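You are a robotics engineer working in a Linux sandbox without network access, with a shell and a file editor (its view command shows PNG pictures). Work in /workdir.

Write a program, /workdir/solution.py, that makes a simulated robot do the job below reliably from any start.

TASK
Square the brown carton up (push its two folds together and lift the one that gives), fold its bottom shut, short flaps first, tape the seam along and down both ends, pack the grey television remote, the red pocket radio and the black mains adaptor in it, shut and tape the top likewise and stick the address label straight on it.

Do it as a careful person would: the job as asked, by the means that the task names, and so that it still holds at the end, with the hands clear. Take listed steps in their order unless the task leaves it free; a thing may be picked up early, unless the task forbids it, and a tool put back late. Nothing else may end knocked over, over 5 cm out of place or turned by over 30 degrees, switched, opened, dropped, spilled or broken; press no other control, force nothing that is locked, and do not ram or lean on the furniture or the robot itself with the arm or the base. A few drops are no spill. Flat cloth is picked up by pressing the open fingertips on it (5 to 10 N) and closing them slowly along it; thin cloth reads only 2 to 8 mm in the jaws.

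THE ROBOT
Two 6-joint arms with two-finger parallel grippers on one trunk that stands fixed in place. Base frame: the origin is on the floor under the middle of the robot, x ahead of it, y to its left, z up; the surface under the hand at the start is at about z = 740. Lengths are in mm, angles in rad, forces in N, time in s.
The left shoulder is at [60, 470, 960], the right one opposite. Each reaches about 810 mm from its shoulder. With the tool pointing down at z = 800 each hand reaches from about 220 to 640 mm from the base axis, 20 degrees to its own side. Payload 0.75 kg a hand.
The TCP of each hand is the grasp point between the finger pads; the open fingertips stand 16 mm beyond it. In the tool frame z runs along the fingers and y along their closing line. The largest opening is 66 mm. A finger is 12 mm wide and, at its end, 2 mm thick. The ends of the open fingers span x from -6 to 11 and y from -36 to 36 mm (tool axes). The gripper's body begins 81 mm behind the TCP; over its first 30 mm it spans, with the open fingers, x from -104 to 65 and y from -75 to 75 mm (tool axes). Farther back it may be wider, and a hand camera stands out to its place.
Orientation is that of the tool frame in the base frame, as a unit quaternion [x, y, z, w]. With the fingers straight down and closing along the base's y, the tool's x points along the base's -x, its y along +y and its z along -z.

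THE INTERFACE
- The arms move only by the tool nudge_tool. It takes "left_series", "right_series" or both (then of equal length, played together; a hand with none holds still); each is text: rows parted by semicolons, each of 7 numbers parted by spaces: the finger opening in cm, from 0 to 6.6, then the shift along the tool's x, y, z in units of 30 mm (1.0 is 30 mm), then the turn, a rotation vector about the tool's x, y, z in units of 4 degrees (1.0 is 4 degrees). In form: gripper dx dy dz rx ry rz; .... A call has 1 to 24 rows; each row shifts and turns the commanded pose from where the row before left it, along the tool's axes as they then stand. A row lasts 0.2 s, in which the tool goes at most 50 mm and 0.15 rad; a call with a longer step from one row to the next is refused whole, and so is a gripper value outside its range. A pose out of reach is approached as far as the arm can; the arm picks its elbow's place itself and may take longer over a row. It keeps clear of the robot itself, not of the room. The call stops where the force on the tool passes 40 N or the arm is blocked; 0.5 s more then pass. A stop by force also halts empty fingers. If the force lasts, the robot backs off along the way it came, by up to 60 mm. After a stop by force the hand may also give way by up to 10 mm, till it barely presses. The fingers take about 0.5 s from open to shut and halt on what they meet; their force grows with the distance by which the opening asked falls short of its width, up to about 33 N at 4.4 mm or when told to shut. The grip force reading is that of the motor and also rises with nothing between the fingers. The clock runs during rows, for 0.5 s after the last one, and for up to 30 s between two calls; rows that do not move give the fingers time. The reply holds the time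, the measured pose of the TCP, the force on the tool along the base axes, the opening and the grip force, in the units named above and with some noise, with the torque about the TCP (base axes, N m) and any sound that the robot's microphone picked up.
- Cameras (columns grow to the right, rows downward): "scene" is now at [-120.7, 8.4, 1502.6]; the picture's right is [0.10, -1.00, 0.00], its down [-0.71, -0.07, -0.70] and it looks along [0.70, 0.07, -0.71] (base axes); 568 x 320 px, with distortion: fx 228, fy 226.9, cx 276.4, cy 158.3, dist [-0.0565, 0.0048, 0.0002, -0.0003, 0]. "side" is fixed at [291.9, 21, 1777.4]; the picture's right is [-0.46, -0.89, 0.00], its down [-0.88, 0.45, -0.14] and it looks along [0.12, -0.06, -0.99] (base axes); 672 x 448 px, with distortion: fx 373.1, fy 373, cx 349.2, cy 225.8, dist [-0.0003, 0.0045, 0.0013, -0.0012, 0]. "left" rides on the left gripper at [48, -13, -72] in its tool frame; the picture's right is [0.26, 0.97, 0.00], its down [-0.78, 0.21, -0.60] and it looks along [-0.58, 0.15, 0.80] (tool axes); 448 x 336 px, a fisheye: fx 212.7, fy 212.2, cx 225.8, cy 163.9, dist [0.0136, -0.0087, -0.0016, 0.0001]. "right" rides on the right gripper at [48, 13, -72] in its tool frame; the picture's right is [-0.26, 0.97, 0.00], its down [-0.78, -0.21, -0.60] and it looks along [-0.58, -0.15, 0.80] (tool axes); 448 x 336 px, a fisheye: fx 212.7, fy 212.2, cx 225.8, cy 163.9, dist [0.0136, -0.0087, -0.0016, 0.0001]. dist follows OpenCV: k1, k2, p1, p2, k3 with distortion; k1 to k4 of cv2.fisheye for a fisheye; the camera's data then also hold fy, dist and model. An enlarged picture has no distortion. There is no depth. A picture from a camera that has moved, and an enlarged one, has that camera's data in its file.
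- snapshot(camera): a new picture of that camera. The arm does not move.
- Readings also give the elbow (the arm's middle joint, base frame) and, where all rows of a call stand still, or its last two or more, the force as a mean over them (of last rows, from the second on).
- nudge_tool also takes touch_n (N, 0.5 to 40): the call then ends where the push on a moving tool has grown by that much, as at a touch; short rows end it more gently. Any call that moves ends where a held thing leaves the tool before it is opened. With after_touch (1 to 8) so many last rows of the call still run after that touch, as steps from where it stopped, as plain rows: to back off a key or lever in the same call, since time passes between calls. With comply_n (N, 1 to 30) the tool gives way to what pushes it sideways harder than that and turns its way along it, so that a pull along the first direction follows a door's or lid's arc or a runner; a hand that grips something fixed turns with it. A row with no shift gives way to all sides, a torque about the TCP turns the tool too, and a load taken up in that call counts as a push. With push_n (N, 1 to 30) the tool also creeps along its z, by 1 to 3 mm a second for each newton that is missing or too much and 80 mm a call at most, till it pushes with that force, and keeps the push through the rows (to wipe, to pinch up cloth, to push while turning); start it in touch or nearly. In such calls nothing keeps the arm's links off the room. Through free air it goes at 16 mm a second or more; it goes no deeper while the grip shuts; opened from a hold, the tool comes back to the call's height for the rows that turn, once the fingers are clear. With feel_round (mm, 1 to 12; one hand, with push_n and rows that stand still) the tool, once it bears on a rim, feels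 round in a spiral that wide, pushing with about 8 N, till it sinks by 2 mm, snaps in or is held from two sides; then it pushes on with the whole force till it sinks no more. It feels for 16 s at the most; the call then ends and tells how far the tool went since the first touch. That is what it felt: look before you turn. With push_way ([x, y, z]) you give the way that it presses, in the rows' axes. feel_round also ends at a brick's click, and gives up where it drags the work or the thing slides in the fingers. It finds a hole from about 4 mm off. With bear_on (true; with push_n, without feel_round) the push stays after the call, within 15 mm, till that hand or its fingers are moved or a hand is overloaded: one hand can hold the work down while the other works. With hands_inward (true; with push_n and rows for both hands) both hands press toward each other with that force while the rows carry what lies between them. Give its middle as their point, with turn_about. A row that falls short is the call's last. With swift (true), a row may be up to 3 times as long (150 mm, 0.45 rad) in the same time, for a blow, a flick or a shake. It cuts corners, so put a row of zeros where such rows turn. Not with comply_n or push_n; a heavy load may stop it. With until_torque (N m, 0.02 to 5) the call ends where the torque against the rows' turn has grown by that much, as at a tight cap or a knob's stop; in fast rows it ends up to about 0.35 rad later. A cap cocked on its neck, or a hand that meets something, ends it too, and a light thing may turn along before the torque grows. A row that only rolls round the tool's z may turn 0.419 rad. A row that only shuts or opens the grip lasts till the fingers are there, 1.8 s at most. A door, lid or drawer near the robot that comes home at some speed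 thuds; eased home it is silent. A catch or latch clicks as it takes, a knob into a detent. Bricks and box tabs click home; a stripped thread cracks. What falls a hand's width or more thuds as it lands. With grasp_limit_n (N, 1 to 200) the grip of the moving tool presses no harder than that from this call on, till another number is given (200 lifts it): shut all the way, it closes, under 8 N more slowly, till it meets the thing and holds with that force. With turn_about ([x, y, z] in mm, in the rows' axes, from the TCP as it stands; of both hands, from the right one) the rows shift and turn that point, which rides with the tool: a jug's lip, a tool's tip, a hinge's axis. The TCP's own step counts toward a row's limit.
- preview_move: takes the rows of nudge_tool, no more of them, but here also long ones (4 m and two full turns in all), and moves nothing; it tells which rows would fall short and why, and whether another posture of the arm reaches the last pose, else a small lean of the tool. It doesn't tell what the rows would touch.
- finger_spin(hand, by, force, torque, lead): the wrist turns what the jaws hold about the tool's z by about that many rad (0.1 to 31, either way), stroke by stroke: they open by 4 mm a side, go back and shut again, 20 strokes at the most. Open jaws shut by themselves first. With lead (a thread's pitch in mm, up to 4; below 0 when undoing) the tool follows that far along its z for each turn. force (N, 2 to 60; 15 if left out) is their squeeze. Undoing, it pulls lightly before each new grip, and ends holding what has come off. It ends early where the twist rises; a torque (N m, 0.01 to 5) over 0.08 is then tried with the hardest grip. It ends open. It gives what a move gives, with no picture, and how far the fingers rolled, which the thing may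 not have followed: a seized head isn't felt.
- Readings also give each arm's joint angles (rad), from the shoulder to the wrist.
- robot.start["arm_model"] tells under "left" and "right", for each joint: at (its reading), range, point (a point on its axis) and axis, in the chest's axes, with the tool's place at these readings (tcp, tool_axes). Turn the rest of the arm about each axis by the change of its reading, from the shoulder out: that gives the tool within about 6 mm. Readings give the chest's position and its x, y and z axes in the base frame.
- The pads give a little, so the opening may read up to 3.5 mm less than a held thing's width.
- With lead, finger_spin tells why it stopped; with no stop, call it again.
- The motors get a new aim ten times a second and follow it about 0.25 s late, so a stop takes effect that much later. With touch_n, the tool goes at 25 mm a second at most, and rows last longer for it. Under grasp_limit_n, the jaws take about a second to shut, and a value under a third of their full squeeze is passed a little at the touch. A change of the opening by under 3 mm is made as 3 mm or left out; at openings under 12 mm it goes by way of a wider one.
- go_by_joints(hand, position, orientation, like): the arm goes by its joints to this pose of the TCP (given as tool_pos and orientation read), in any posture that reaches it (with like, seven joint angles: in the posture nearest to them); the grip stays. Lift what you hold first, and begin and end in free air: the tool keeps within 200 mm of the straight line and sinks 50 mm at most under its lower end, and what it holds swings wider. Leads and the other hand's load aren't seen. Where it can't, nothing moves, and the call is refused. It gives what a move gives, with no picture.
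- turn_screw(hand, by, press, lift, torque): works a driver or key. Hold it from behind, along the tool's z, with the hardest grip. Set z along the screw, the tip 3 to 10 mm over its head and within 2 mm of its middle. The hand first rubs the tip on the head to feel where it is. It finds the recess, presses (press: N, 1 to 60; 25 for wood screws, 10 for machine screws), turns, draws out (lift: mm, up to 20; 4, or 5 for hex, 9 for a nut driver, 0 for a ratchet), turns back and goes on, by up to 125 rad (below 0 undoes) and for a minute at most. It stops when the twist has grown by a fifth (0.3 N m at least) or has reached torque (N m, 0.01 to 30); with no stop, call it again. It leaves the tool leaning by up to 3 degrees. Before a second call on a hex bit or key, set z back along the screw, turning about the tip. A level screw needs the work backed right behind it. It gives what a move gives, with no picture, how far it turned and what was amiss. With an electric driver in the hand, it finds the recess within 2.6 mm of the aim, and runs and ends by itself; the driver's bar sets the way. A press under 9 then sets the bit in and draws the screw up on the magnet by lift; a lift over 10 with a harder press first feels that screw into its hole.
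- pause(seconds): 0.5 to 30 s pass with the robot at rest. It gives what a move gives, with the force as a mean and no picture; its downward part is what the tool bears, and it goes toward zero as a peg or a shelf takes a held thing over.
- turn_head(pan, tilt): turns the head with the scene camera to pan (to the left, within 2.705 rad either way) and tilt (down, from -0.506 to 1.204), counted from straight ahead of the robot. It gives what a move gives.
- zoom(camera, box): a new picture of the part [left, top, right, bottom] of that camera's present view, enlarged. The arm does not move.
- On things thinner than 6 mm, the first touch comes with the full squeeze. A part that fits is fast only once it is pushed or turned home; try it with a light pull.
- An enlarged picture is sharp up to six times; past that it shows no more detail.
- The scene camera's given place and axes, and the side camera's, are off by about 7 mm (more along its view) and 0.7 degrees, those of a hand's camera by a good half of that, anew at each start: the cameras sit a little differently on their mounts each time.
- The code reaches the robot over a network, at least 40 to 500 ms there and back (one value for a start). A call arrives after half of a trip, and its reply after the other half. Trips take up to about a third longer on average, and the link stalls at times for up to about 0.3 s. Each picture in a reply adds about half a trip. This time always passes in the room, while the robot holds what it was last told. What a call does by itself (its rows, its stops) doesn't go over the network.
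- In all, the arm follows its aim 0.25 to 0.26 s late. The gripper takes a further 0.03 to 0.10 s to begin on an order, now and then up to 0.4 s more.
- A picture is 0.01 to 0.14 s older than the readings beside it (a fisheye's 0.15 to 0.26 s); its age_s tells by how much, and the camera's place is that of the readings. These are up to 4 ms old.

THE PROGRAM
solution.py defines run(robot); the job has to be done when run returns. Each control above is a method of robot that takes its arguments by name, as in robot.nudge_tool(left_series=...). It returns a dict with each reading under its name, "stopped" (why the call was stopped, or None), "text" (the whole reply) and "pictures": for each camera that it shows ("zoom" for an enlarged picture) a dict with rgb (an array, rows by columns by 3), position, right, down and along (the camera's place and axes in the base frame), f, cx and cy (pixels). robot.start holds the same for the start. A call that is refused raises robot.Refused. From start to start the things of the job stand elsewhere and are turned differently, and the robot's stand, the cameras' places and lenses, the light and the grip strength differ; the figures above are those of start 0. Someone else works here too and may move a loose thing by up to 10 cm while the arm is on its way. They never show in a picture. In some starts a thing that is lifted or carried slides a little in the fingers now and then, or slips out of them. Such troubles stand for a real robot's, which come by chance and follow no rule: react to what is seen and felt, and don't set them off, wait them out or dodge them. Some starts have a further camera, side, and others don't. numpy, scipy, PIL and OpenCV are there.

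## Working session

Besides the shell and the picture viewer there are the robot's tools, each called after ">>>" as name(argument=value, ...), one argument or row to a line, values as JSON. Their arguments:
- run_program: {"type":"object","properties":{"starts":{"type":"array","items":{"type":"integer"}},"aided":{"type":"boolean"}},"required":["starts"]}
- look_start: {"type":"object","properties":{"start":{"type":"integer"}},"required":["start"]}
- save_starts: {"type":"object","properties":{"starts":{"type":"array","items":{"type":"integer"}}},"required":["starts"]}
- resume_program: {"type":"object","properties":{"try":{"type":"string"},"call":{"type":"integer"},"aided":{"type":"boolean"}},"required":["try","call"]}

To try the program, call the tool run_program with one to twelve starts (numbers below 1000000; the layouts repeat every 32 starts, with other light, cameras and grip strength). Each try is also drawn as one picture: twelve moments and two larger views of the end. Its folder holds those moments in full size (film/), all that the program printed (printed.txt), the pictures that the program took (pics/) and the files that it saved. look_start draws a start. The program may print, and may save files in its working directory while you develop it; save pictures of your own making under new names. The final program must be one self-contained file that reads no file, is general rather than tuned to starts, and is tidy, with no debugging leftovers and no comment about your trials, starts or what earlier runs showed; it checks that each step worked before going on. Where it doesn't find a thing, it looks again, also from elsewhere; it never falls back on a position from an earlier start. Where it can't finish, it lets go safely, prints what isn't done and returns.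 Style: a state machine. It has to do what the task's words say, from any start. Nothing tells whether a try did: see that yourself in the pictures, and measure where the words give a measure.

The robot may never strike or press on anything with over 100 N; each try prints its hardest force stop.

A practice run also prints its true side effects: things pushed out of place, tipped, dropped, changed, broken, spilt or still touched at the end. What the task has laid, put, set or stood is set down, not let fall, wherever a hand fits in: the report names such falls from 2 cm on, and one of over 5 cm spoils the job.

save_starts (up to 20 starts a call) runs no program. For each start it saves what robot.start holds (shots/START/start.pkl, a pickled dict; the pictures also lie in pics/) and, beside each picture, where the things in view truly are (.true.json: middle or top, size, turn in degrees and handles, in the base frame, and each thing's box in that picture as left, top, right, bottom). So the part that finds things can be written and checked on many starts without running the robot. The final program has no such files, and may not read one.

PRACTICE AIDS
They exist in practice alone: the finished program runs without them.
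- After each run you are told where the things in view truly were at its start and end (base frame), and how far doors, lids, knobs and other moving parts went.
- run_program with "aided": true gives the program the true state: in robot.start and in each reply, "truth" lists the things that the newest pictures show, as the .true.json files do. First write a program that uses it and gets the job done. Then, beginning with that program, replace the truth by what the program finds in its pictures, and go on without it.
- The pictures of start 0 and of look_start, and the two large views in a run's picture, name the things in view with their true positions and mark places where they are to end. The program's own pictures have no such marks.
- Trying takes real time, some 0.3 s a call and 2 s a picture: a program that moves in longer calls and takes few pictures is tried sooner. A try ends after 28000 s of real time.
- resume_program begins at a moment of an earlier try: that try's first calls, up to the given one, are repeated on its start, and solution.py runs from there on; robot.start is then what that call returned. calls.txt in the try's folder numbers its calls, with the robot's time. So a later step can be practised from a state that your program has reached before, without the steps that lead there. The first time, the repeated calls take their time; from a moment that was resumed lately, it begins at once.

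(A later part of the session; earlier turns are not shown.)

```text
truly, at the end (base frame, mm): brown carton middle [433.0, -87.0, 742.0], turned -79.0 degrees; grey television remote middle [381.0, 180.0, 750.0], turned 84.0 degrees; brown carton inside top [394.0, -94.0, 818.0], turned -79.0 degrees; red pocket radio middle [326.0, 81.0, 754.0], turned -87.0 degrees; black mains adaptor middle [565.0, 110.0, 755.0], turned -96.0 degrees; address label middle [613.0, -33.0, 815.0], turned -100.0 degrees; brown carton left bottom flap middle [348.0, -67.0, 748.0], turned to 0.0 degrees (shut 90.0, open 0.0); brown carton front bottom flap middle [351.0, -102.0, 742.0], turned to 0.0 degrees (shut 90.0, open 0.0); brown carton back bottom flap middle [378.0, -250.0, 751.0], turned to 0.0 degrees (shut 90.0, open 0.0); brown carton left wall middle [427.0, -52.0, 748.0], turned to 2.0 degrees (shut 90.0, open 0.0); brown carton back wall middle [461.0, -234.0, 751.0], turned to 178.0 degrees (shut 90.0, open 0.0); brown carton left top flap middle [505.0, -38.0, 748.0], turned to 0.0 degrees (shut 90.0, open 0.0); brown carton front top flap middle [516.0, -71.0, 742.0], turned to 0.0 degrees (shut 90.0, open 0.0); brown carton back top flap middle [543.0, -219.0, 751.0], turned to 0.0 degrees (shut 90.0, open 0.0); red tape gun middle [452.0, -412.0, 769.0], turned 11.0 degrees; white spinner cap middle [595.0, -214.0, 1378.0], turned -90.0 degrees
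truly, parts that move: brown carton left bottom flap turns from 90 (shut) to 0 (open) degrees: 0 at the start, 0 to 0 on the way, 0 at the end; brown carton front bottom flap turns from 90 (shut) to 0 (open) degrees: 0 at the start, 0 to 0 on the way, 0 at the end; brown carton back bottom flap turns from 90 (shut) to 0 (open) degrees: 0 at the start, 0 to 0 on the way, 0 at the end; brown carton left wall turns from 90 (shut) to 0 (open) degrees: 2 at the start, 2 to 2 on the way, 2 at the end; brown carton back wall turns from 90 (shut) to 0 (open) degrees: 178 at the start, 178 to 178 on the way, 178 at the end; brown carton left top flap turns from 90 (shut) to 0 (open) degrees: 0 at the start, 0 to 0 on the way, 0 at the end; brown carton front top flap turns from 90 (shut) to 0 (open) degrees: 0 at the start, 0 to 0 on the way, 0 at the end; brown carton back top flap turns from 90 (shut) to 0 (open) degrees: 0 at the start, 0 to 0 on the way, 0 at the end
Traceback (most recent call last):
  File "solution.py", line 1916, in drive
    S.dump(); S.log('== %s call %d t %.0f'%(j.state,S.n,S.t))
              ~~~~~^^^^^^^^^^^^^^^^^^^^^^^^^^^^^^^^^^^^^^^^^^
  File "solution.py", line 1774, in log
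    def log(s,*a): print(*a,file=s.out,flush=True)
                   ~~~~~^^^^^^^^^^^^^^^^^^^^^^^^^^
TypeError: drive.<locals>.<lambda>() got an unexpected keyword argument 'file'

During handling of the above exception, another exception occurred:

Traceback (most recent call last):
  File "solution.py", line 1927, in run
    drive(robot,3400,most=14)
    ~~~~~^^^^^^^^^^^^^^^^^^^^
  File "solution.py", line 1921, in drive
    except Exception: S.log(''.join(l for l in traceback.format_exc().split('\n') if 'e_job' in l or not l.startswith(' '))[-500:])
                      ~~~~~^^^^^^^^^^^^^^^^^^^^^^^^^^^^^^^^^^^^^^^^^^^^^^^^^^^^^^^^^^^^^^^^^^^^^^^^^^^^^^^^^^^^^^^^^^^^^^^^^^^^^^^^
  File "solution.py", line 1774, in log
    def log(s,*a): print(*a,file=s.out,flush=True)
                   ~~~~~^^^^^^^^^^^^^^^^^^^^^^^^^^
TypeError: drive.<locals>.<lambda>() got an unexpected keyword argument 'file'

start 136: the program crashed; ended at 0 s after 0 calls; force stops 0; side effects: none; picture: runs/082_start136/film.png
truly, at the start (base frame, mm): brown carton middle [457.0, -168.0, 742.0], turned -76.0 degrees; grey television remote middle [369.0, 126.0, 750.0], turned -92.0 degrees; brown carton inside top [418.0, -177.0, 818.0], turned -76.0 degrees; red pocket radio middle [408.0, 39.0, 754.0], turned -96.0 degrees; black mains adaptor middle [562.0, 104.0, 755.0], turned -114.0 degrees; address label middle [631.0, -95.0, 815.0], turned -91.0 degrees; brown carton left bottom flap middle [371.0, -153.0, 748.0], turned to 0.0 degrees (shut 90.0, open 0.0); brown carton front bottom flap middle [375.0, -188.0, 742.0], turned to 0.0 degrees (shut 90.0, open 0.0); brown carton left wall middle [448.0, -134.0, 748.0], turned to 2.0 degrees (shut 90.0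, open 0.0); brown carton back bottom flap middle [411.0, -334.0, 751.0], turned to 0.0 degrees (shut 90.0, open 0.0); brown carton back wall middle [492.0, -314.0, 751.0], turned to 178.0 degrees (shut 90.0, open 0.0); brown carton right bottom flap middle [423.0, -367.0, 744.0], turned to -0.0 degrees (shut 90.0, open 0.0); brown carton left top flap middle [526.0, -115.0, 748.0], turned to 0.0 degrees (shut 90.0, open 0.0); brown carton front top flap middle [538.0, -148.0, 742.0], turned to 0.0 degrees (shut 90.0, open 0.0); brown carton back top flap middle [574.0, -294.0, 751.0], turned to 0.0 degrees (shut 90.0, open 0.0); brown carton right top flap middle [578.0, -329.0, 744.0], turned to -0.0 degrees (shut 90.0, open 0.0)
truly, at the end (base frame, mm): brown carton middle [457.0, -168.0, 742.0], turned -76.0 degrees; grey television remote middle [369.0, 126.0, 750.0], turned -92.0 degrees; brown carton inside top [418.0, -177.0, 818.0], turned -76.0 degrees; red pocket radio middle [408.0, 39.0, 754.0], turned -96.0 degrees; black mains adaptor middle [562.0, 104.0, 755.0], turned -114.0 degrees; address label middle [631.0, -95.0, 815.0], turned -91.0 degrees; brown carton left bottom flap middle [371.0, -153.0, 748.0], turned to 0.0 degrees (shut 90.0, open 0.0); brown carton front bottom flap middle [375.0, -188.0, 742.0], turned to 0.0 degrees (shut 90.0, open 0.0); brown carton left wall middle [448.0, -134.0, 748.0], turned to 2.0 degrees (shut 90.0, open 0.0); brown carton back bottom flap middle [411.0, -334.0, 751.0], turned to 0.0 degrees (shut 90.0, open 0.0); brown carton back wall middle [492.0, -314.0, 751.0], turned to 178.0 degrees (shut 90.0, open 0.0); brown carton right bottom flap middle [423.0, -367.0, 744.0], turned to -0.0 degrees (shut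 90.0, open 0.0); brown carton left top flap middle [526.0, -115.0, 748.0], turned to 0.0 degrees (shut 90.0, open 0.0); brown carton front top flap middle [538.0, -148.0, 742.0], turned to 0.0 degrees (shut 90.0, open 0.0); brown carton back top flap middle [574.0, -294.0, 751.0], turned to 0.0 degrees (shut 90.0, open 0.0); brown carton right top flap middle [578.0, -329.0, 744.0], turned to -0.0 degrees (shut 90.0, open 0.0)
truly, parts that move: brown carton left bottom flap turns from 90 (shut) to 0 (open) degrees: 0 at the start, 0 to 0 on the way, 0 at the end; brown carton front bottom flap turns from 90 (shut) to 0 (open) degrees: 0 at the start, 0 to 0 on the way, 0 at the end; brown carton left wall turns from 90 (shut) to 0 (open) degrees: 2 at the start, 2 to 2 on the way, 2 at the end; brown carton back bottom flap turns from 90 (shut) to 0 (open) degrees: 0 at the start, 0 to 0 on the way, 0 at the end; brown carton back wall turns from 90 (shut) to 0 (open) degrees: 178 at the start, 178 to 178 on the way, 178 at the end; brown carton right bottom flap turns from 90 (shut) to 0 (open) degrees: -0 at the start, -0 to -0 on the way, -0 at the end; brown carton left top flap turns from 90 (shut) to 0 (open) degrees: 0 at the start, 0 to 0 on the way, 0 at the end; brown carton front top flap turns from 90 (shut) to 0 (open) degrees: 0 at the start, 0 to 0 on the way, 0 at the end
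Traceback (most recent call last):
  File "solution.py", line 1916, in drive
    S.dump(); S.log('== %s call %d t %.0f'%(j.state,S.n,S.t))
              ~~~~~^^^^^^^^^^^^^^^^^^^^^^^^^^^^^^^^^^^^^^^^^^
  File "solution.py", line 1774, in log
    def log(s,*a): print(*a,file=s.out,flush=True)
                   ~~~~~^^^^^^^^^^^^^^^^^^^^^^^^^^
TypeError: drive.<locals>.<lambda>() got an unexpected keyword argument 'file'

During handling of the above exception, another exception occurred:

Traceback (most recent call last):
  File "solution.py", line 1927, in run
    drive(robot,3400,most=14)
    ~~~~~^^^^^^^^^^^^^^^^^^^^
  File "solution.py", line 1921, in drive
    except Exception: S.log(''.join(l for l in traceback.format_exc().split('\n') if 'e_job' in l or not l.startswith(' '))[-500:])
                      ~~~~~^^^^^^^^^^^^^^^^^^^^^^^^^^^^^^^^^^^^^^^^^^^^^^^^^^^^^^^^^^^^^^^^^^^^^^^^^^^^^^^^^^^^^^^^^^^^^^^^^^^^^^^^
  File "solution.py", line 1774, in log
    def log(s,*a): print(*a,file=s.out,flush=True)
                   ~~~~~^^^^^^^^^^^^^^^^^^^^^^^^^^
TypeError: drive.<locals>.<lambda>() got an unexpected keyword argument 'file'

start 137: the program crashed; ended at 0 s after 0 calls; force stops 0; side effects: none; picture: runs/082_start137/film.png
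truly, at the start (base frame, mm): brown carton middle [383.0, -106.0, 742.0], turned -83.0 degrees; grey television remote middle [340.0, 175.0, 750.0], turned -90.0 degrees; brown carton inside top [344.0, -111.0, 818.0], turned -83.0 degrees; red pocket radio middle [357.0, 93.0, 754.0], turned -104.0 degrees; black mains adaptor middle [541.0, 152.0, 755.0], turned -108.0 degrees; address label middle [588.0, -39.0, 815.0], turned -82.0 degrees; brown carton left bottom flap middle [300.0, -81.0, 748.0], turned to 0.0 degrees (shut 90.0, open 0.0); brown carton front bottom flap middle [300.0, -117.0, 742.0], turned to 0.0 degrees (shut 90.0, open 0.0); brown carton left wall middle [379.0, -71.0, 748.0], turned to 2.0 degrees (shut 90.0, open 0.0); brown carton back bottom flap middle [319.0, -265.0, 751.0], turned to 0.0 degrees (shut 90.0, open 0.0); brown carton left top flap middle [458.0, -62.0, 748.0], turned to 0.0 degrees (shut 90.0, open 0.0); brown carton back wall middle [402.0, -255.0, 751.0], turned to 178.0 degrees (shut 90.0, open 0.0); brown carton front top flap middle [467.0, -96.0, 742.0], turned to 0.0 degrees (shut 90.0, open 0.0); brown carton back top flap middle [485.0, -245.0, 751.0], turned to 0.0 degrees (shut 90.0, open 0.0); label feeder middle [614.0, -36.0, 777.0], turned -82.0 degrees
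truly, at the end (base frame, mm): brown carton middle [383.0, -106.0, 742.0], turned -83.0 degrees; grey television remote middle [340.0, 175.0, 750.0], turned -90.0 degrees; brown carton inside top [344.0, -111.0, 818.0], turned -83.0 degrees; red pocket radio middle [357.0, 93.0, 754.0], turned -104.0 degrees; black mains adaptor middle [541.0, 152.0, 755.0], turned -108.0 degrees; address label middle [588.0, -39.0, 815.0], turned -82.0 degrees; brown carton left bottom flap middle [300.0, -81.0, 748.0], turned to 0.0 degrees (shut 90.0, open 0.0); brown carton front bottom flap middle [300.0, -117.0, 742.0], turned to 0.0 degrees (shut 90.0, open 0.0); brown carton left wall middle [379.0, -71.0, 748.0], turned to 2.0 degrees (shut 90.0, open 0.0); brown carton back bottom flap middle [319.0, -265.0, 751.0], turned to 0.0 degrees (shut 90.0, open 0.0); brown carton left top flap middle [458.0, -62.0, 748.0], turned to 0.0 degrees (shut 90.0, open 0.0); brown carton back wall middle [402.0, -255.0, 751.0], turned to 178.0 degrees (shut 90.0, open 0.0); brown carton front top flap middle [467.0, -96.0, 742.0], turned to 0.0 degrees (shut 90.0, open 0.0); brown carton back top flap middle [485.0, -245.0, 751.0], turned to 0.0 degrees (shut 90.0, open 0.0); label feeder middle [614.0, -36.0, 777.0], turned -82.0 degrees
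truly, parts that move: brown carton left bottom flap turns from 90 (shut) to 0 (open) degrees: 0 at the start, 0 to 0 on the way, 0 at the end; brown carton front bottom flap turns from 90 (shut) to 0 (open) degrees: 0 at the start, 0 to 0 on the way, 0 at the end; brown carton left wall turns from 90 (shut) to 0 (open) degrees: 2 at the start, 2 to 2 on the way, 2 at the end; brown carton back bottom flap turns from 90 (shut) to 0 (open) degrees: 0 at the start, 0 to 0 on the way, 0 at the end; brown carton left top flap turns from 90 (shut) to 0 (open) degrees: 0 at the start, 0 to 0 on the way, 0 at the end; brown carton back wall turns from 90 (shut) to 0 (open) degrees: 178 at the start, 178 to 178 on the way, 178 at the end; brown carton front top flap turns from 90 (shut) to 0 (open) degrees: 0 at the start, 0 to 0 on the way, 0 at the end; brown carton back top flap turns from 90 (shut) to 0 (open) degrees: 0 at the start, 0 to 0 on the way, 0 at the end
Traceback (most recent call last):
  File "solution.py", line 1916, in drive
    S.dump(); S.log('== %s call %d t %.0f'%(j.state,S.n,S.t))
              ~~~~~^^^^^^^^^^^^^^^^^^^^^^^^^^^^^^^^^^^^^^^^^^
  File "solution.py", line 1774, in log
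    def log(s,*a): print(*a,file=s.out,flush=True)
                   ~~~~~^^^^^^^^^^^^^^^^^^^^^^^^^^
TypeError: drive.<locals>.<lambda>() got an unexpected keyword argument 'file'

During handling of the above exception, another exception occurred:

Traceback (most recent call last):
  File "solution.py", line 1927, in run
    drive(robot,3400,most=14)
    ~~~~~^^^^^^^^^^^^^^^^^^^^
  File "solution.py", line 1921, in drive
    except Exception: S.log(''.join(l for l in traceback.format_exc().split('\n') if 'e_job' in l or not l.startswith(' '))[-500:])
                      ~~~~~^^^^^^^^^^^^^^^^^^^^^^^^^^^^^^^^^^^^^^^^^^^^^^^^^^^^^^^^^^^^^^^^^^^^^^^^^^^^^^^^^^^^^^^^^^^^^^^^^^^^^^^^
  File "solution.py", line 1774, in log
    def log(s,*a): print(*a,file=s.out,flush=True)
                   ~~~~~^^^^^^^^^^^^^^^^^^^^^^^^^^
TypeError: drive.<locals>.<lambda>() got an unexpected keyword argument 'file'

start 139: the program crashed; ended at 0 s after 0 calls; force stops 0; side effects: none; picture: runs/082_start139/film.png
truly, at the start (base frame, mm): brown carton middle [389.0, -94.0, 742.0], turned -95.0 degrees; grey television remote middle [340.0, 175.0, 750.0], turned -90.0 degrees; brown carton inside top [350.0, -90.0, 818.0], turned -95.0 degrees; red pocket radio middle [337.0, 90.0, 754.0], turned -81.0 degrees; black mains adaptor middle [495.0, 130.0, 755.0], turned -90.0 degrees; address label middle [579.0, -50.0, 815.0], turned -90.0 degrees; brown carton back wall middle [377.0, -243.0, 751.0], turned to 178.0 degrees (shut 90.0, open 0.0); brown carton back bottom flap middle [293.0, -236.0, 751.0], turned to 0.0 degrees (shut 90.0, open 0.0); brown carton back top flap middle [460.0, -250.0, 751.0], turned to 0.0 degrees (shut 90.0, open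 0.0); brown carton right bottom flap middle [294.0, -271.0, 744.0], turned to -0.0 degrees (shut 90.0, open 0.0); brown carton left wall middle [392.0, -59.0, 748.0], turned to 2.0 degrees (shut 90.0, open 0.0); brown carton front bottom flap middle [306.0, -87.0, 742.0], turned to 0.0 degrees (shut 90.0, open 0.0); brown carton front top flap middle [473.0, -101.0, 742.0], turned to 0.0 degrees (shut 90.0, open 0.0); brown carton left bottom flap middle [313.0, -52.0, 748.0], turned to 0.0 degrees (shut 90.0, open 0.0); brown carton left top flap middle [472.0, -66.0, 748.0], turned to 0.0 degrees (shut 90.0, open 0.0); red tape gun middle [405.0, -460.0, 769.0], turned 10.0 degrees
truly, at the end (base frame, mm): brown carton middle [389.0, -94.0, 742.0], turned -95.0 degrees; grey television remote middle [340.0, 175.0, 750.0], turned -90.0 degrees; brown carton inside top [350.0, -90.0, 818.0], turned -95.0 degrees; red pocket radio middle [337.0, 90.0, 754.0], turned -81.0 degrees; black mains adaptor middle [495.0, 130.0, 755.0], turned -90.0 degrees; address label middle [579.0, -50.0, 815.0], turned -90.0 degrees; brown carton back wall middle [377.0, -243.0, 751.0], turned to 178.0 degrees (shut 90.0, open 0.0); brown carton back bottom flap middle [293.0, -236.0, 751.0], turned to 0.0 degrees (shut 90.0, open 0.0); brown carton back top flap middle [460.0, -250.0, 751.0], turned to 0.0 degrees (shut 90.0, open 0.0); brown carton right bottom flap middle [294.0, -271.0, 744.0], turned to -0.0 degrees (shut 90.0, open 0.0); brown carton left wall middle [392.0, -59.0, 748.0], turned to 2.0 degrees (shut 90.0, open 0.0); brown carton front bottom flap middle [306.0, -87.0, 742.0], turned to 0.0 degrees (shut 90.0, open 0.0); brown carton front top flap middle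 [473.0, -101.0, 742.0], turned to 0.0 degrees (shut 90.0, open 0.0); brown carton left bottom flap middle [313.0, -52.0, 748.0], turned to 0.0 degrees (shut 90.0, open 0.0); brown carton left top flap middle [472.0, -66.0, 748.0], turned to 0.0 degrees (shut 90.0, open 0.0); red tape gun middle [405.0, -460.0, 769.0], turned 10.0 degrees
truly, parts that move: brown carton back wall turns from 90 (shut) to 0 (open) degrees: 178 at the start, 178 to 178 on the way, 178 at the end; brown carton back bottom flap turns from 90 (shut) to 0 (open) degrees: 0 at the start, 0 to 0 on the way, 0 at the end; brown carton back top flap turns from 90 (shut) to 0 (open) degrees: 0 at the start, 0 to 0 on the way, 0 at the end; brown carton right bottom flap turns from 90 (shut) to 0 (open) degrees: -0 at the start, -0 to -0 on the way, -0 at the end; brown carton left wall turns from 90 (shut) to 0 (open) degrees: 2 at the start, 2 to 2 on the way, 2 at the end; brown carton front bottom flap turns from 90 (shut) to 0 (open) degrees: 0 at the start, 0 to 0 on the way, 0 at the end; brown carton front top flap turns from 90 (shut) to 0 (open) degrees: 0 at the start, 0 to 0 on the way, 0 at the end; brown carton left bottom flap turns from 90 (shut) to 0 (open) degrees: 0 at the start, 0 to 0 on the way, 0 at the end
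Traceback (most recent call last):
  File "solution.py", line 1916, in drive
    S.dump(); S.log('== %s call %d t %.0f'%(j.state,S.n,S.t))
              ~~~~~^^^^^^^^^^^^^^^^^^^^^^^^^^^^^^^^^^^^^^^^^^
  File "solution.py", line 1774, in log
    def log(s,*a): print(*a,file=s.out,flush=True)
                   ~~~~~^^^^^^^^^^^^^^^^^^^^^^^^^^
TypeError: drive.<locals>.<lambda>() got an unexpected keyword argument 'file'

During handling of the above exception, another exception occurred:

Traceback (most recent call last):
  File "solution.py", line 1927, in run
    drive(robot,3400,most=14)
    ~~~~~^^^^^^^^^^^^^^^^^^^^
  File "solution.py", line 1921, in drive
    except Exception: S.log(''.join(l for l in traceback.format_exc().split('\n') if 'e_job' in l or not l.startswith(' '))[-500:])
                      ~~~~~^^^^^^^^^^^^^^^^^^^^^^^^^^^^^^^^^^^^^^^^^^^^^^^^^^^^^^^^^^^^^^^^^^^^^^^^^^^^^^^^^^^^^^^^^^^^^^^^^^^^^^^^
  File "solution.py", line 1774, in log
    def log(s,*a): print(*a,file=s.out,flush=True)
                   ~~~~~^^^^^^^^^^^^^^^^^^^^^^^^^^
TypeError: drive.<locals>.<lambda>() got an unexpected keyword argument 'file'

start 141: the program crashed; ended at 0 s after 0 calls; force stops 0; side effects: none; picture: runs/082_start141/film.png
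truly, at the start (base frame, mm): grey television remote middle [367.0, 111.0, 750.0], turned -88.0 degrees; brown carton inside top [343.0, -132.0, 818.0], turned -88.0 degrees; red pocket radio middle [323.0, 44.0, 754.0], turned 89.0 degrees; black mains adaptor middle [545.0, 80.0, 755.0], turned -90.0 degrees; address label middle [629.0, -100.0, 815.0], turned -90.0 degrees; brown carton back bottom flap middle [304.0, -283.0, 751.0], turned to 0.0 degrees (shut 90.0, open 0.0); brown carton back wall middle [388.0, -280.0, 751.0], turned to 178.0 degrees (shut 90.0, open 0.0); brown carton back top flap middle [471.0, -278.0, 751.0], turned to 0.0 degrees (shut 90.0, open 0.0); brown carton front bottom flap middle [299.0, -133.0, 742.0], turned to 0.0 degrees (shut 90.0, open 0.0); brown carton left bottom flap middle [302.0, -98.0, 748.0], turned to 0.0 degrees (shut 90.0, open 0.0); brown carton left wall middle [381.0, -96.0, 748.0], turned to 2.0 degrees (shut 90.0, open 0.0); brown carton front top flap middle [466.0, -128.0, 742.0], turned to 0.0 degrees (shut 90.0, open 0.0); brown carton left top flap middle [461.0, -93.0, 748.0], turned to 0.0 degrees (shut 90.0, open 0.0); red tape gun middle [455.0, -510.0, 769.0], turned 10.0 degrees; white spinner cap middle [595.0, -264.0, 1378.0], turned -90.0 degrees; label feeder middle [655.0, -100.0, 777.0], turned -90.0 degrees
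truly, at the end (base frame, mm): grey television remote middle [367.0, 111.0, 750.0], turned -88.0 degrees; brown carton inside top [343.0, -132.0, 818.0], turned -88.0 degrees; red pocket radio middle [323.0, 44.0, 754.0], turned 89.0 degrees; black mains adaptor middle [545.0, 80.0, 755.0], turned -90.0 degrees; address label middle [629.0, -100.0, 815.0], turned -90.0 degrees; brown carton back bottom flap middle [304.0, -283.0, 751.0], turned to 0.0 degrees (shut 90.0, open 0.0); brown carton back wall middle [388.0, -280.0, 751.0], turned to 178.0 degrees (shut 90.0, open 0.0); brown carton back top flap middle [471.0, -278.0, 751.0], turned to 0.0 degrees (shut 90.0, open 0.0); brown carton front bottom flap middle [299.0, -133.0, 742.0], turned to 0.0 degrees (shut 90.0, open 0.0); brown carton left bottom flap middle [302.0, -98.0, 748.0], turned to 0.0 degrees (shut 90.0, open 0.0); brown carton left wall middle [381.0, -96.0, 748.0], turned to 2.0 degrees (shut 90.0, open 0.0); brown carton front top flap middle [466.0, -128.0, 742.0], turned to 0.0 degrees (shut 90.0, open 0.0); brown carton left top flap middle [461.0, -93.0, 748.0], turned to 0.0 degrees (shut 90.0, open 0.0); red tape gun middle [455.0, -510.0, 769.0], turned 10.0 degrees; white spinner cap middle [595.0, -264.0, 1378.0], turned -90.0 degrees; label feeder middle [655.0, -100.0, 777.0], turned -90.0 degrees
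truly, parts that move: brown carton back bottom flap turns from 90 (shut) to 0 (open) degrees: 0 at the start, 0 to 0 on the way, 0 at the end; brown carton back wall turns from 90 (shut) to 0 (open) degrees: 178 at the start, 178 to 178 on the way, 178 at the end; brown carton back top flap turns from 90 (shut) to 0 (open) degrees: 0 at the start, 0 to 0 on the way, 0 at the end; brown carton front bottom flap turns from 90 (shut) to 0 (open) degrees: 0 at the start, 0 to 0 on the way, 0 at the end; brown carton left bottom flap turns from 90 (shut) to 0 (open) degrees: 0 at the start, 0 to 0 on the way, 0 at the end; brown carton left wall turns from 90 (shut) to 0 (open) degrees: 2 at the start, 2 to 2 on the way, 2 at the end; brown carton front top flap turns from 90 (shut) to 0 (open) degrees: 0 at the start, 0 to 0 on the way, 0 at the end; brown carton left top flap turns from 90 (shut) to 0 (open) degrees: 0 at the start, 0 to 0 on the way, 0 at the end
Traceback (most recent call last):
  File "solution.py", line 1916, in drive
    S.dump(); S.log('== %s call %d t %.0f'%(j.state,S.n,S.t))
              ~~~~~^^^^^^^^^^^^^^^^^^^^^^^^^^^^^^^^^^^^^^^^^^
  File "solution.py", line 1774, in log
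    def log(s,*a): print(*a,file=s.out,flush=True)
                   ~~~~~^^^^^^^^^^^^^^^^^^^^^^^^^^
TypeError: drive.<locals>.<lambda>() got an unexpected keyword argument 'file'

During handling of the above exception, another exception occurred:

Traceback (most recent call last):
  File "solution.py", line 1927, in run
    drive(robot,3400,most=14)
    ~~~~~^^^^^^^^^^^^^^^^^^^^
  File "solution.py", line 1921, in drive
    except Exception: S.log(''.join(l for l in traceback.format_exc().split('\n') if 'e_job' in l or not l.startswith(' '))[-500:])
                      ~~~~~^^^^^^^^^^^^^^^^^^^^^^^^^^^^^^^^^^^^^^^^^^^^^^^^^^^^^^^^^^^^^^^^^^^^^^^^^^^^^^^^^^^^^^^^^^^^^^^^^^^^^^^^
  File "solution.py", line 1774, in log
    def log(s,*a): print(*a,file=s.out,flush=True)
                   ~~~~~^^^^^^^^^^^^^^^^^^^^^^^^^^
TypeError: drive.<locals>.<lambda>() got an unexpected keyword argument 'file'

start 146: the program crashed; ended at 0 s after 0 calls; force stops 0; side effects: none; picture: runs/082_start146/film.png
truly, at the start (base frame, mm): grey television remote middle [340.0, 177.0, 750.0], turned -89.0 degrees; brown carton inside top [373.0, -101.0, 818.0], turned -104.0 degrees; red pocket radio middle [368.0, 96.0, 754.0], turned 84.0 degrees; black mains adaptor middle [533.0, 150.0, 755.0], turned -121.0 degrees; address label middle [582.0, -47.0, 815.0], turned -87.0 degrees; brown carton back wall middle [375.0, -256.0, 751.0], turned to 178.0 degrees (shut 90.0, open 0.0); brown carton left wall middle [420.0, -77.0, 748.0], turned to 2.0 degrees (shut 90.0, open 0.0); brown carton back bottom flap middle [294.0, -236.0, 751.0], turned to 0.0 degrees (shut 90.0, open 0.0); brown carton front bottom flap middle [330.0, -90.0, 742.0],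 turned to 0.0 degrees (shut 90.0, open 0.0); brown carton left bottom flap middle [342.0, -57.0, 748.0], turned to 0.0 degrees (shut 90.0, open 0.0); brown carton back top flap middle [456.0, -277.0, 751.0], turned to 0.0 degrees (shut 90.0, open 0.0); brown carton front top flap middle [493.0, -131.0, 742.0], turned to 0.0 degrees (shut 90.0, open 0.0); brown carton left top flap middle [498.0, -96.0, 748.0], turned to 0.0 degrees (shut 90.0, open 0.0); label feeder middle [608.0, -45.0, 777.0], turned -87.0 degrees; carton leaflet middle [684.0, -335.0, 873.0], turned -90.0 degrees; red tape gun middle [398.0, -486.0, 769.0], turned 18.0 degrees
truly, at the end (base frame, mm): grey television remote middle [340.0, 177.0, 750.0], turned -89.0 degrees; brown carton inside top [373.0, -101.0, 818.0], turned -104.0 degrees; red pocket radio middle [368.0, 96.0, 754.0], turned 84.0 degrees; black mains adaptor middle [533.0, 150.0, 755.0], turned -121.0 degrees; address label middle [582.0, -47.0, 815.0], turned -87.0 degrees; brown carton back wall middle [375.0, -256.0, 751.0], turned to 178.0 degrees (shut 90.0, open 0.0); brown carton left wall middle [420.0, -77.0, 748.0], turned to 2.0 degrees (shut 90.0, open 0.0); brown carton back bottom flap middle [294.0, -236.0, 751.0], turned to 0.0 degrees (shut 90.0, open 0.0); brown carton front bottom flap middle [330.0, -90.0, 742.0], turned to 0.0 degrees (shut 90.0, open 0.0); brown carton left bottom flap middle [342.0, -57.0, 748.0], turned to 0.0 degrees (shut 90.0, open 0.0); brown carton back top flap middle [456.0, -277.0, 751.0], turned to 0.0 degrees (shut 90.0, open 0.0); brown carton front top flap middle [493.0, -131.0, 742.0], turned to 0.0 degrees (shut 90.0, open 0.0); brown carton left top flap middle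 [498.0, -96.0, 748.0], turned to 0.0 degrees (shut 90.0, open 0.0); label feeder middle [608.0, -45.0, 777.0], turned -87.0 degrees; carton leaflet middle [684.0, -335.0, 873.0], turned -90.0 degrees; red tape gun middle [398.0, -486.0, 769.0], turned 18.0 degrees
truly, parts that move: brown carton back wall turns from 90 (shut) to 0 (open) degrees: 178 at the start, 178 to 178 on the way, 178 at the end; brown carton left wall turns from 90 (shut) to 0 (open) degrees: 2 at the start, 2 to 2 on the way, 2 at the end; brown carton back bottom flap turns from 90 (shut) to 0 (open) degrees: 0 at the start, 0 to 0 on the way, 0 at the end; brown carton front bottom flap turns from 90 (shut) to 0 (open) degrees: 0 at the start, 0 to 0 on the way, 0 at the end; brown carton left bottom flap turns from 90 (shut) to 0 (open) degrees: 0 at the start, 0 to 0 on the way, 0 at the end; brown carton back top flap turns from 90 (shut) to 0 (open) degrees: 0 at the start, 0 to 0 on the way, 0 at the end; brown carton front top flap turns from 90 (shut) to 0 (open) degrees: 0 at the start, 0 to 0 on the way, 0 at the end; brown carton left top flap turns from 90 (shut) to 0 (open) degrees: 0 at the start, 0 to 0 on the way, 0 at the end
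Traceback (most recent call last):
  File "solution.py", line 1916, in drive
    S.dump(); S.log('== %s call %d t %.0f'%(j.state,S.n,S.t))
              ~~~~~^^^^^^^^^^^^^^^^^^^^^^^^^^^^^^^^^^^^^^^^^^
  File "solution.py", line 1774, in log
    def log(s,*a): print(*a,file=s.out,flush=True)
                   ~~~~~^^^^^^^^^^^^^^^^^^^^^^^^^^
TypeError: drive.<locals>.<lambda>() got an unexpected keyword argument 'file'

During handling of the above exception, another exception occurred:

Traceback (most recent call last):
  File "solution.py", line 1927, in run
    drive(robot,3400,most=14)
    ~~~~~^^^^^^^^^^^^^^^^^^^^
  File "solution.py", line 1921, in drive
    except Exception: S.log(''.join(l for l in traceback.format_exc().split('\n') if 'e_job' in l or not l.startswith(' '))[-500:])
                      ~~~~~^^^^^^^^^^^^^^^^^^^^^^^^^^^^^^^^^^^^^^^^^^^^^^^^^^^^^^^^^^^^^^^^^^^^^^^^^^^^^^^^^^^^^^^^^^^^^^^^^^^^^^^^
  File "solution.py", line 1774, in log
    def log(s,*a): print(*a,file=s.out,flush=True)
                   ~~~~~^^^^^^^^^^^^^^^^^^^^^^^^^^
TypeError: drive.<locals>.<lambda>() got an unexpected keyword argument 'file'

start 148: the program crashed; ended at 0 s after 0 calls; force stops 0; side effects: none; picture: runs/082_start148/film.png
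truly, at the start (base frame, mm): brown carton middle [388.0, -111.0, 742.0], turned -84.0 degrees; grey television remote middle [340.0, 175.0, 750.0], turned -90.0 degrees; brown carton inside top [349.0, -115.0, 818.0], turned -84.0 degrees; red pocket radio middle [382.0, 88.0, 754.0], turned 63.0 degrees; black mains adaptor middle [502.0, 133.0, 755.0], turned -91.0 degrees; address label middle [588.0, -43.0, 815.0], turned -85.0 degrees; brown carton left bottom flap middle [306.0, -84.0, 748.0], turned to 0.0 degrees (shut 90.0, open 0.0); brown carton front bottom flap middle [305.0, -119.0, 742.0], turned to 0.0 degrees (shut 90.0, open 0.0); brown carton left wall middle [385.0, -76.0, 748.0], turned to 2.0 degrees (shut 90.0, open 0.0); brown carton back bottom flap middle [319.0, -269.0, 751.0], turned to 0.0 degrees (shut 90.0, open 0.0); brown carton left top flap middle [465.0, -69.0, 748.0], turned to 0.0 degrees (shut 90.0, open 0.0); brown carton back wall middle [403.0, -260.0, 751.0], turned to 178.0 degrees (shut 90.0, open 0.0); brown carton front top flap middle [472.0, -103.0, 742.0], turned to 0.0 degrees (shut 90.0, open 0.0); brown carton back top flap middle [486.0, -252.0, 751.0], turned to 0.0 degrees (shut 90.0, open 0.0); label feeder middle [614.0, -41.0, 777.0], turned -85.0 degrees; red t-shirt middle [691.0, 139.0, 772.0], its own corners (two of the hem, then the upper outer ends) [[687.0, 218.0, 741.0], [695.0, 146.0, 741.0], [593.0, 90.0, 741.0], [768.0, 194.0, 741.0]], the middle of its top edge [669.0, 55.0, 745.0], 20% lying open
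truly, at the end (base frame, mm): brown carton middle [388.0, -111.0, 742.0], turned -84.0 degrees; grey television remote middle [340.0, 175.0, 750.0], turned -90.0 degrees; brown carton inside top [349.0, -115.0, 818.0], turned -84.0 degrees; red pocket radio middle [382.0, 88.0, 754.0], turned 63.0 degrees; black mains adaptor middle [502.0, 133.0, 755.0], turned -91.0 degrees; address label middle [588.0, -43.0, 815.0], turned -85.0 degrees; brown carton left bottom flap middle [306.0, -84.0, 748.0], turned to 0.0 degrees (shut 90.0, open 0.0); brown carton front bottom flap middle [305.0, -119.0, 742.0], turned to 0.0 degrees (shut 90.0, open 0.0); brown carton left wall middle [385.0, -76.0, 748.0], turned to 2.0 degrees (shut 90.0, open 0.0); brown carton back bottom flap middle [319.0, -269.0, 751.0], turned to 0.0 degrees (shut 90.0, open 0.0); brown carton left top flap middle [465.0, -69.0, 748.0], turned to 0.0 degrees (shut 90.0, open 0.0); brown carton back wall middle [403.0, -260.0, 751.0], turned to 178.0 degrees (shut 90.0, open 0.0); brown carton front top flap middle [472.0, -103.0, 742.0], turned to 0.0 degrees (shut 90.0, open 0.0); brown carton back top flap middle [486.0, -252.0, 751.0], turned to 0.0 degrees (shut 90.0, open 0.0); label feeder middle [614.0, -41.0, 777.0], turned -85.0 degrees; red t-shirt middle [691.0, 139.0, 772.0], its own corners (two of the hem, then the upper outer ends) [[687.0, 218.0, 741.0], [695.0, 146.0, 741.0], [593.0, 90.0, 741.0], [768.0, 194.0, 741.0]], the middle of its top edge [669.0, 55.0, 745.0], 20% lying open
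truly, parts that move: brown carton left bottom flap turns from 90 (shut) to 0 (open) degrees: 0 at the start, 0 to 0 on the way, 0 at the end; brown carton front bottom flap turns from 90 (shut) to 0 (open) degrees: 0 at the start, 0 to 0 on the way, 0 at the end; brown carton left wall turns from 90 (shut) to 0 (open) degrees: 2 at the start, 2 to 2 on the way, 2 at the end; brown carton back bottom flap turns from 90 (shut) to 0 (open) degrees: 0 at the start, 0 to 0 on the way, 0 at the end; brown carton left top flap turns from 90 (shut) to 0 (open) degrees: 0 at the start, 0 to 0 on the way, 0 at the end; brown carton back wall turns from 90 (shut) to 0 (open) degrees: 178 at the start, 178 to 178 on the way, 178 at the end; brown carton front top flap turns from 90 (shut) to 0 (open) degrees: 0 at the start, 0 to 0 on the way, 0 at the end; brown carton back top flap turns from 90 (shut) to 0 (open) degrees: 0 at the start, 0 to 0 on the way, 0 at the end
Traceback (most recent call last):
  File "solution.py", line 1916, in drive
    S.dump(); S.log('== %s call %d t %.0f'%(j.state,S.n,S.t))
              ~~~~~^^^^^^^^^^^^^^^^^^^^^^^^^^^^^^^^^^^^^^^^^^
  File "solution.py", line 1774, in log
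    def log(s,*a): print(*a,file=s.out,flush=True)
                   ~~~~~^^^^^^^^^^^^^^^^^^^^^^^^^^
TypeError: drive.<locals>.<lambda>() got an unexpected keyword argument 'file'

During handling of the above exception, another exception occurred:

Traceback (most recent call last):
  File "solution.py", line 1927, in run
    drive(robot,3400,most=14)
    ~~~~~^^^^^^^^^^^^^^^^^^^^
  File "solution.py", line 1921, in drive
    except Exception: S.log(''.join(l for l in traceback.format_exc().split('\n') if 'e_job' in l or not l.startswith(' '))[-500:])
                      ~~~~~^^^^^^^^^^^^^^^^^^^^^^^^^^^^^^^^^^^^^^^^^^^^^^^^^^^^^^^^^^^^^^^^^^^^^^^^^^^^^^^^^^^^^^^^^^^^^^^^^^^^^^^^
  File "solution.py", line 1774, in log
    def log(s,*a): print(*a,file=s.out,flush=True)
                   ~~~~~^^^^^^^^^^^^^^^^^^^^^^^^^^
TypeError: drive.<locals>.<lambda>() got an unexpected keyword argument 'file'

start 151: the program crashed; ended at 0 s after 0 calls; force stops 0; side effects: none; picture: runs/082_start151/film.png
truly, at the start (base frame, mm): brown carton middle [425.0, -230.0, 742.0], turned -90.0 degrees; grey television remote middle [390.0, 25.0, 750.0], turned -90.0 degrees; brown carton inside top [385.0, -230.0, 818.0], turned -90.0 degrees; red pocket radio middle [359.0, -78.0, 754.0], turned -80.0 degrees; black mains adaptor middle [545.0, -20.0, 755.0], turned -90.0 degrees; address label middle [629.0, -200.0, 815.0], turned -90.0 degrees; brown carton back bottom flap middle [341.0, -380.0, 751.0], turned to 0.0 degrees (shut 90.0, open 0.0); brown carton back wall middle [425.0, -380.0, 751.0], turned to 178.0 degrees (shut 90.0, open 0.0); brown carton front bottom flap middle [341.0, -230.0, 742.0], turned to 0.0 degrees (shut 90.0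, open 0.0); brown carton right bottom flap middle [345.0, -415.0, 744.0], turned to -0.0 degrees (shut 90.0, open 0.0); brown carton right wall middle [425.0, -415.0, 744.0], turned to 2.0 degrees (shut 90.0, open 0.0); brown carton left bottom flap middle [345.0, -195.0, 748.0], turned to 0.0 degrees (shut 90.0, open 0.0); brown carton left wall middle [425.0, -195.0, 748.0], turned to 2.0 degrees (shut 90.0, open 0.0); brown carton back top flap middle [509.0, -380.0, 751.0], turned to 0.0 degrees (shut 90.0, open 0.0); brown carton front top flap middle [509.0, -230.0, 742.0], turned to 0.0 degrees (shut 90.0, open 0.0); brown carton right top flap middle [505.0, -415.0, 744.0], turned to -0.0 degrees (shut 90.0, open 0.0)
truly, at the end (base frame, mm): brown carton middle [425.0, -230.0, 742.0], turned -90.0 degrees; grey television remote middle [390.0, 25.0, 750.0], turned -90.0 degrees; brown carton inside top [385.0, -230.0, 818.0], turned -90.0 degrees; red pocket radio middle [359.0, -78.0, 754.0], turned -80.0 degrees; black mains adaptor middle [545.0, -20.0, 755.0], turned -90.0 degrees; address label middle [629.0, -200.0, 815.0], turned -90.0 degrees; brown carton back bottom flap middle [341.0, -380.0, 751.0], turned to 0.0 degrees (shut 90.0, open 0.0); brown carton back wall middle [425.0, -380.0, 751.0], turned to 178.0 degrees (shut 90.0, open 0.0); brown carton front bottom flap middle [341.0, -230.0, 742.0], turned to 0.0 degrees (shut 90.0, open 0.0); brown carton right bottom flap middle [345.0, -415.0, 744.0], turned to -0.0 degrees (shut 90.0, open 0.0); brown carton right wall middle [425.0, -415.0, 744.0], turned to 2.0 degrees (shut 90.0, open 0.0); brown carton left bottom flap middle [345.0, -195.0, 748.0], turned to 0.0 degrees (shut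 90.0, open 0.0); brown carton left wall middle [425.0, -195.0, 748.0], turned to 2.0 degrees (shut 90.0, open 0.0); brown carton back top flap middle [509.0, -380.0, 751.0], turned to 0.0 degrees (shut 90.0, open 0.0); brown carton front top flap middle [509.0, -230.0, 742.0], turned to 0.0 degrees (shut 90.0, open 0.0); brown carton right top flap middle [505.0, -415.0, 744.0], turned to -0.0 degrees (shut 90.0, open 0.0)
truly, parts that move: brown carton back bottom flap turns from 90 (shut) to 0 (open) degrees: 0 at the start, 0 to 0 on the way, 0 at the end; brown carton back wall turns from 90 (shut) to 0 (open) degrees: 178 at the start, 178 to 178 on the way, 178 at the end; brown carton front bottom flap turns from 90 (shut) to 0 (open) degrees: 0 at the start, 0 to 0 on the way, 0 at the end; brown carton right bottom flap turns from 90 (shut) to 0 (open) degrees: -0 at the start, -0 to -0 on the way, -0 at the end; brown carton right wall turns from 90 (shut) to 0 (open) degrees: 2 at the start, 2 to 2 on the way, 2 at the end; brown carton left bottom flap turns from 90 (shut) to 0 (open) degrees: 0 at the start, 0 to 0 on the way, 0 at the end; brown carton left wall turns from 90 (shut) to 0 (open) degrees: 2 at the start, 2 to 2 on the way, 2 at the end; brown carton back top flap turns from 90 (shut) to 0 (open) degrees: 0 at the start, 0 to 0 on the way, 0 at the end
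Traceback (most recent call last):
  File "solution.py", line 1916, in drive
    S.dump(); S.log('== %s call %d t %.0f'%(j.state,S.n,S.t))
              ~~~~~^^^^^^^^^^^^^^^^^^^^^^^^^^^^^^^^^^^^^^^^^^
  File "solution.py", line 1774, in log
    def log(s,*a): print(*a,file=s.out,flush=True)
                   ~~~~~^^^^^^^^^^^^^^^^^^^^^^^^^^
TypeError: drive.<locals>.<lambda>() got an unexpected keyword argument 'file'

During handling of the above exception, another exception occurred:

Traceback (most recent call last):
  File "solution.py", line 1927, in run
    drive(robot,3400,most=14)
    ~~~~~^^^^^^^^^^^^^^^^^^^^
  File "solution.py", line 1921, in drive
    except Exception: S.log(''.join(l for l in traceback.format_exc().split('\n') if 'e_job' in l or not l.startswith(' '))[-500:])
                      ~~~~~^^^^^^^^^^^^^^^^^^^^^^^^^^^^^^^^^^^^^^^^^^^^^^^^^^^^^^^^^^^^^^^^^^^^^^^^^^^^^^^^^^^^^^^^^^^^^^^^^^^^^^^^
  File "solution.py", line 1774, in log
    def log(s,*a): print(*a,file=s.out,flush=True)
                   ~~~~~^^^^^^^^^^^^^^^^^^^^^^^^^^
TypeError: drive.<locals>.<lambda>() got an unexpected keyword argument 'file'
```

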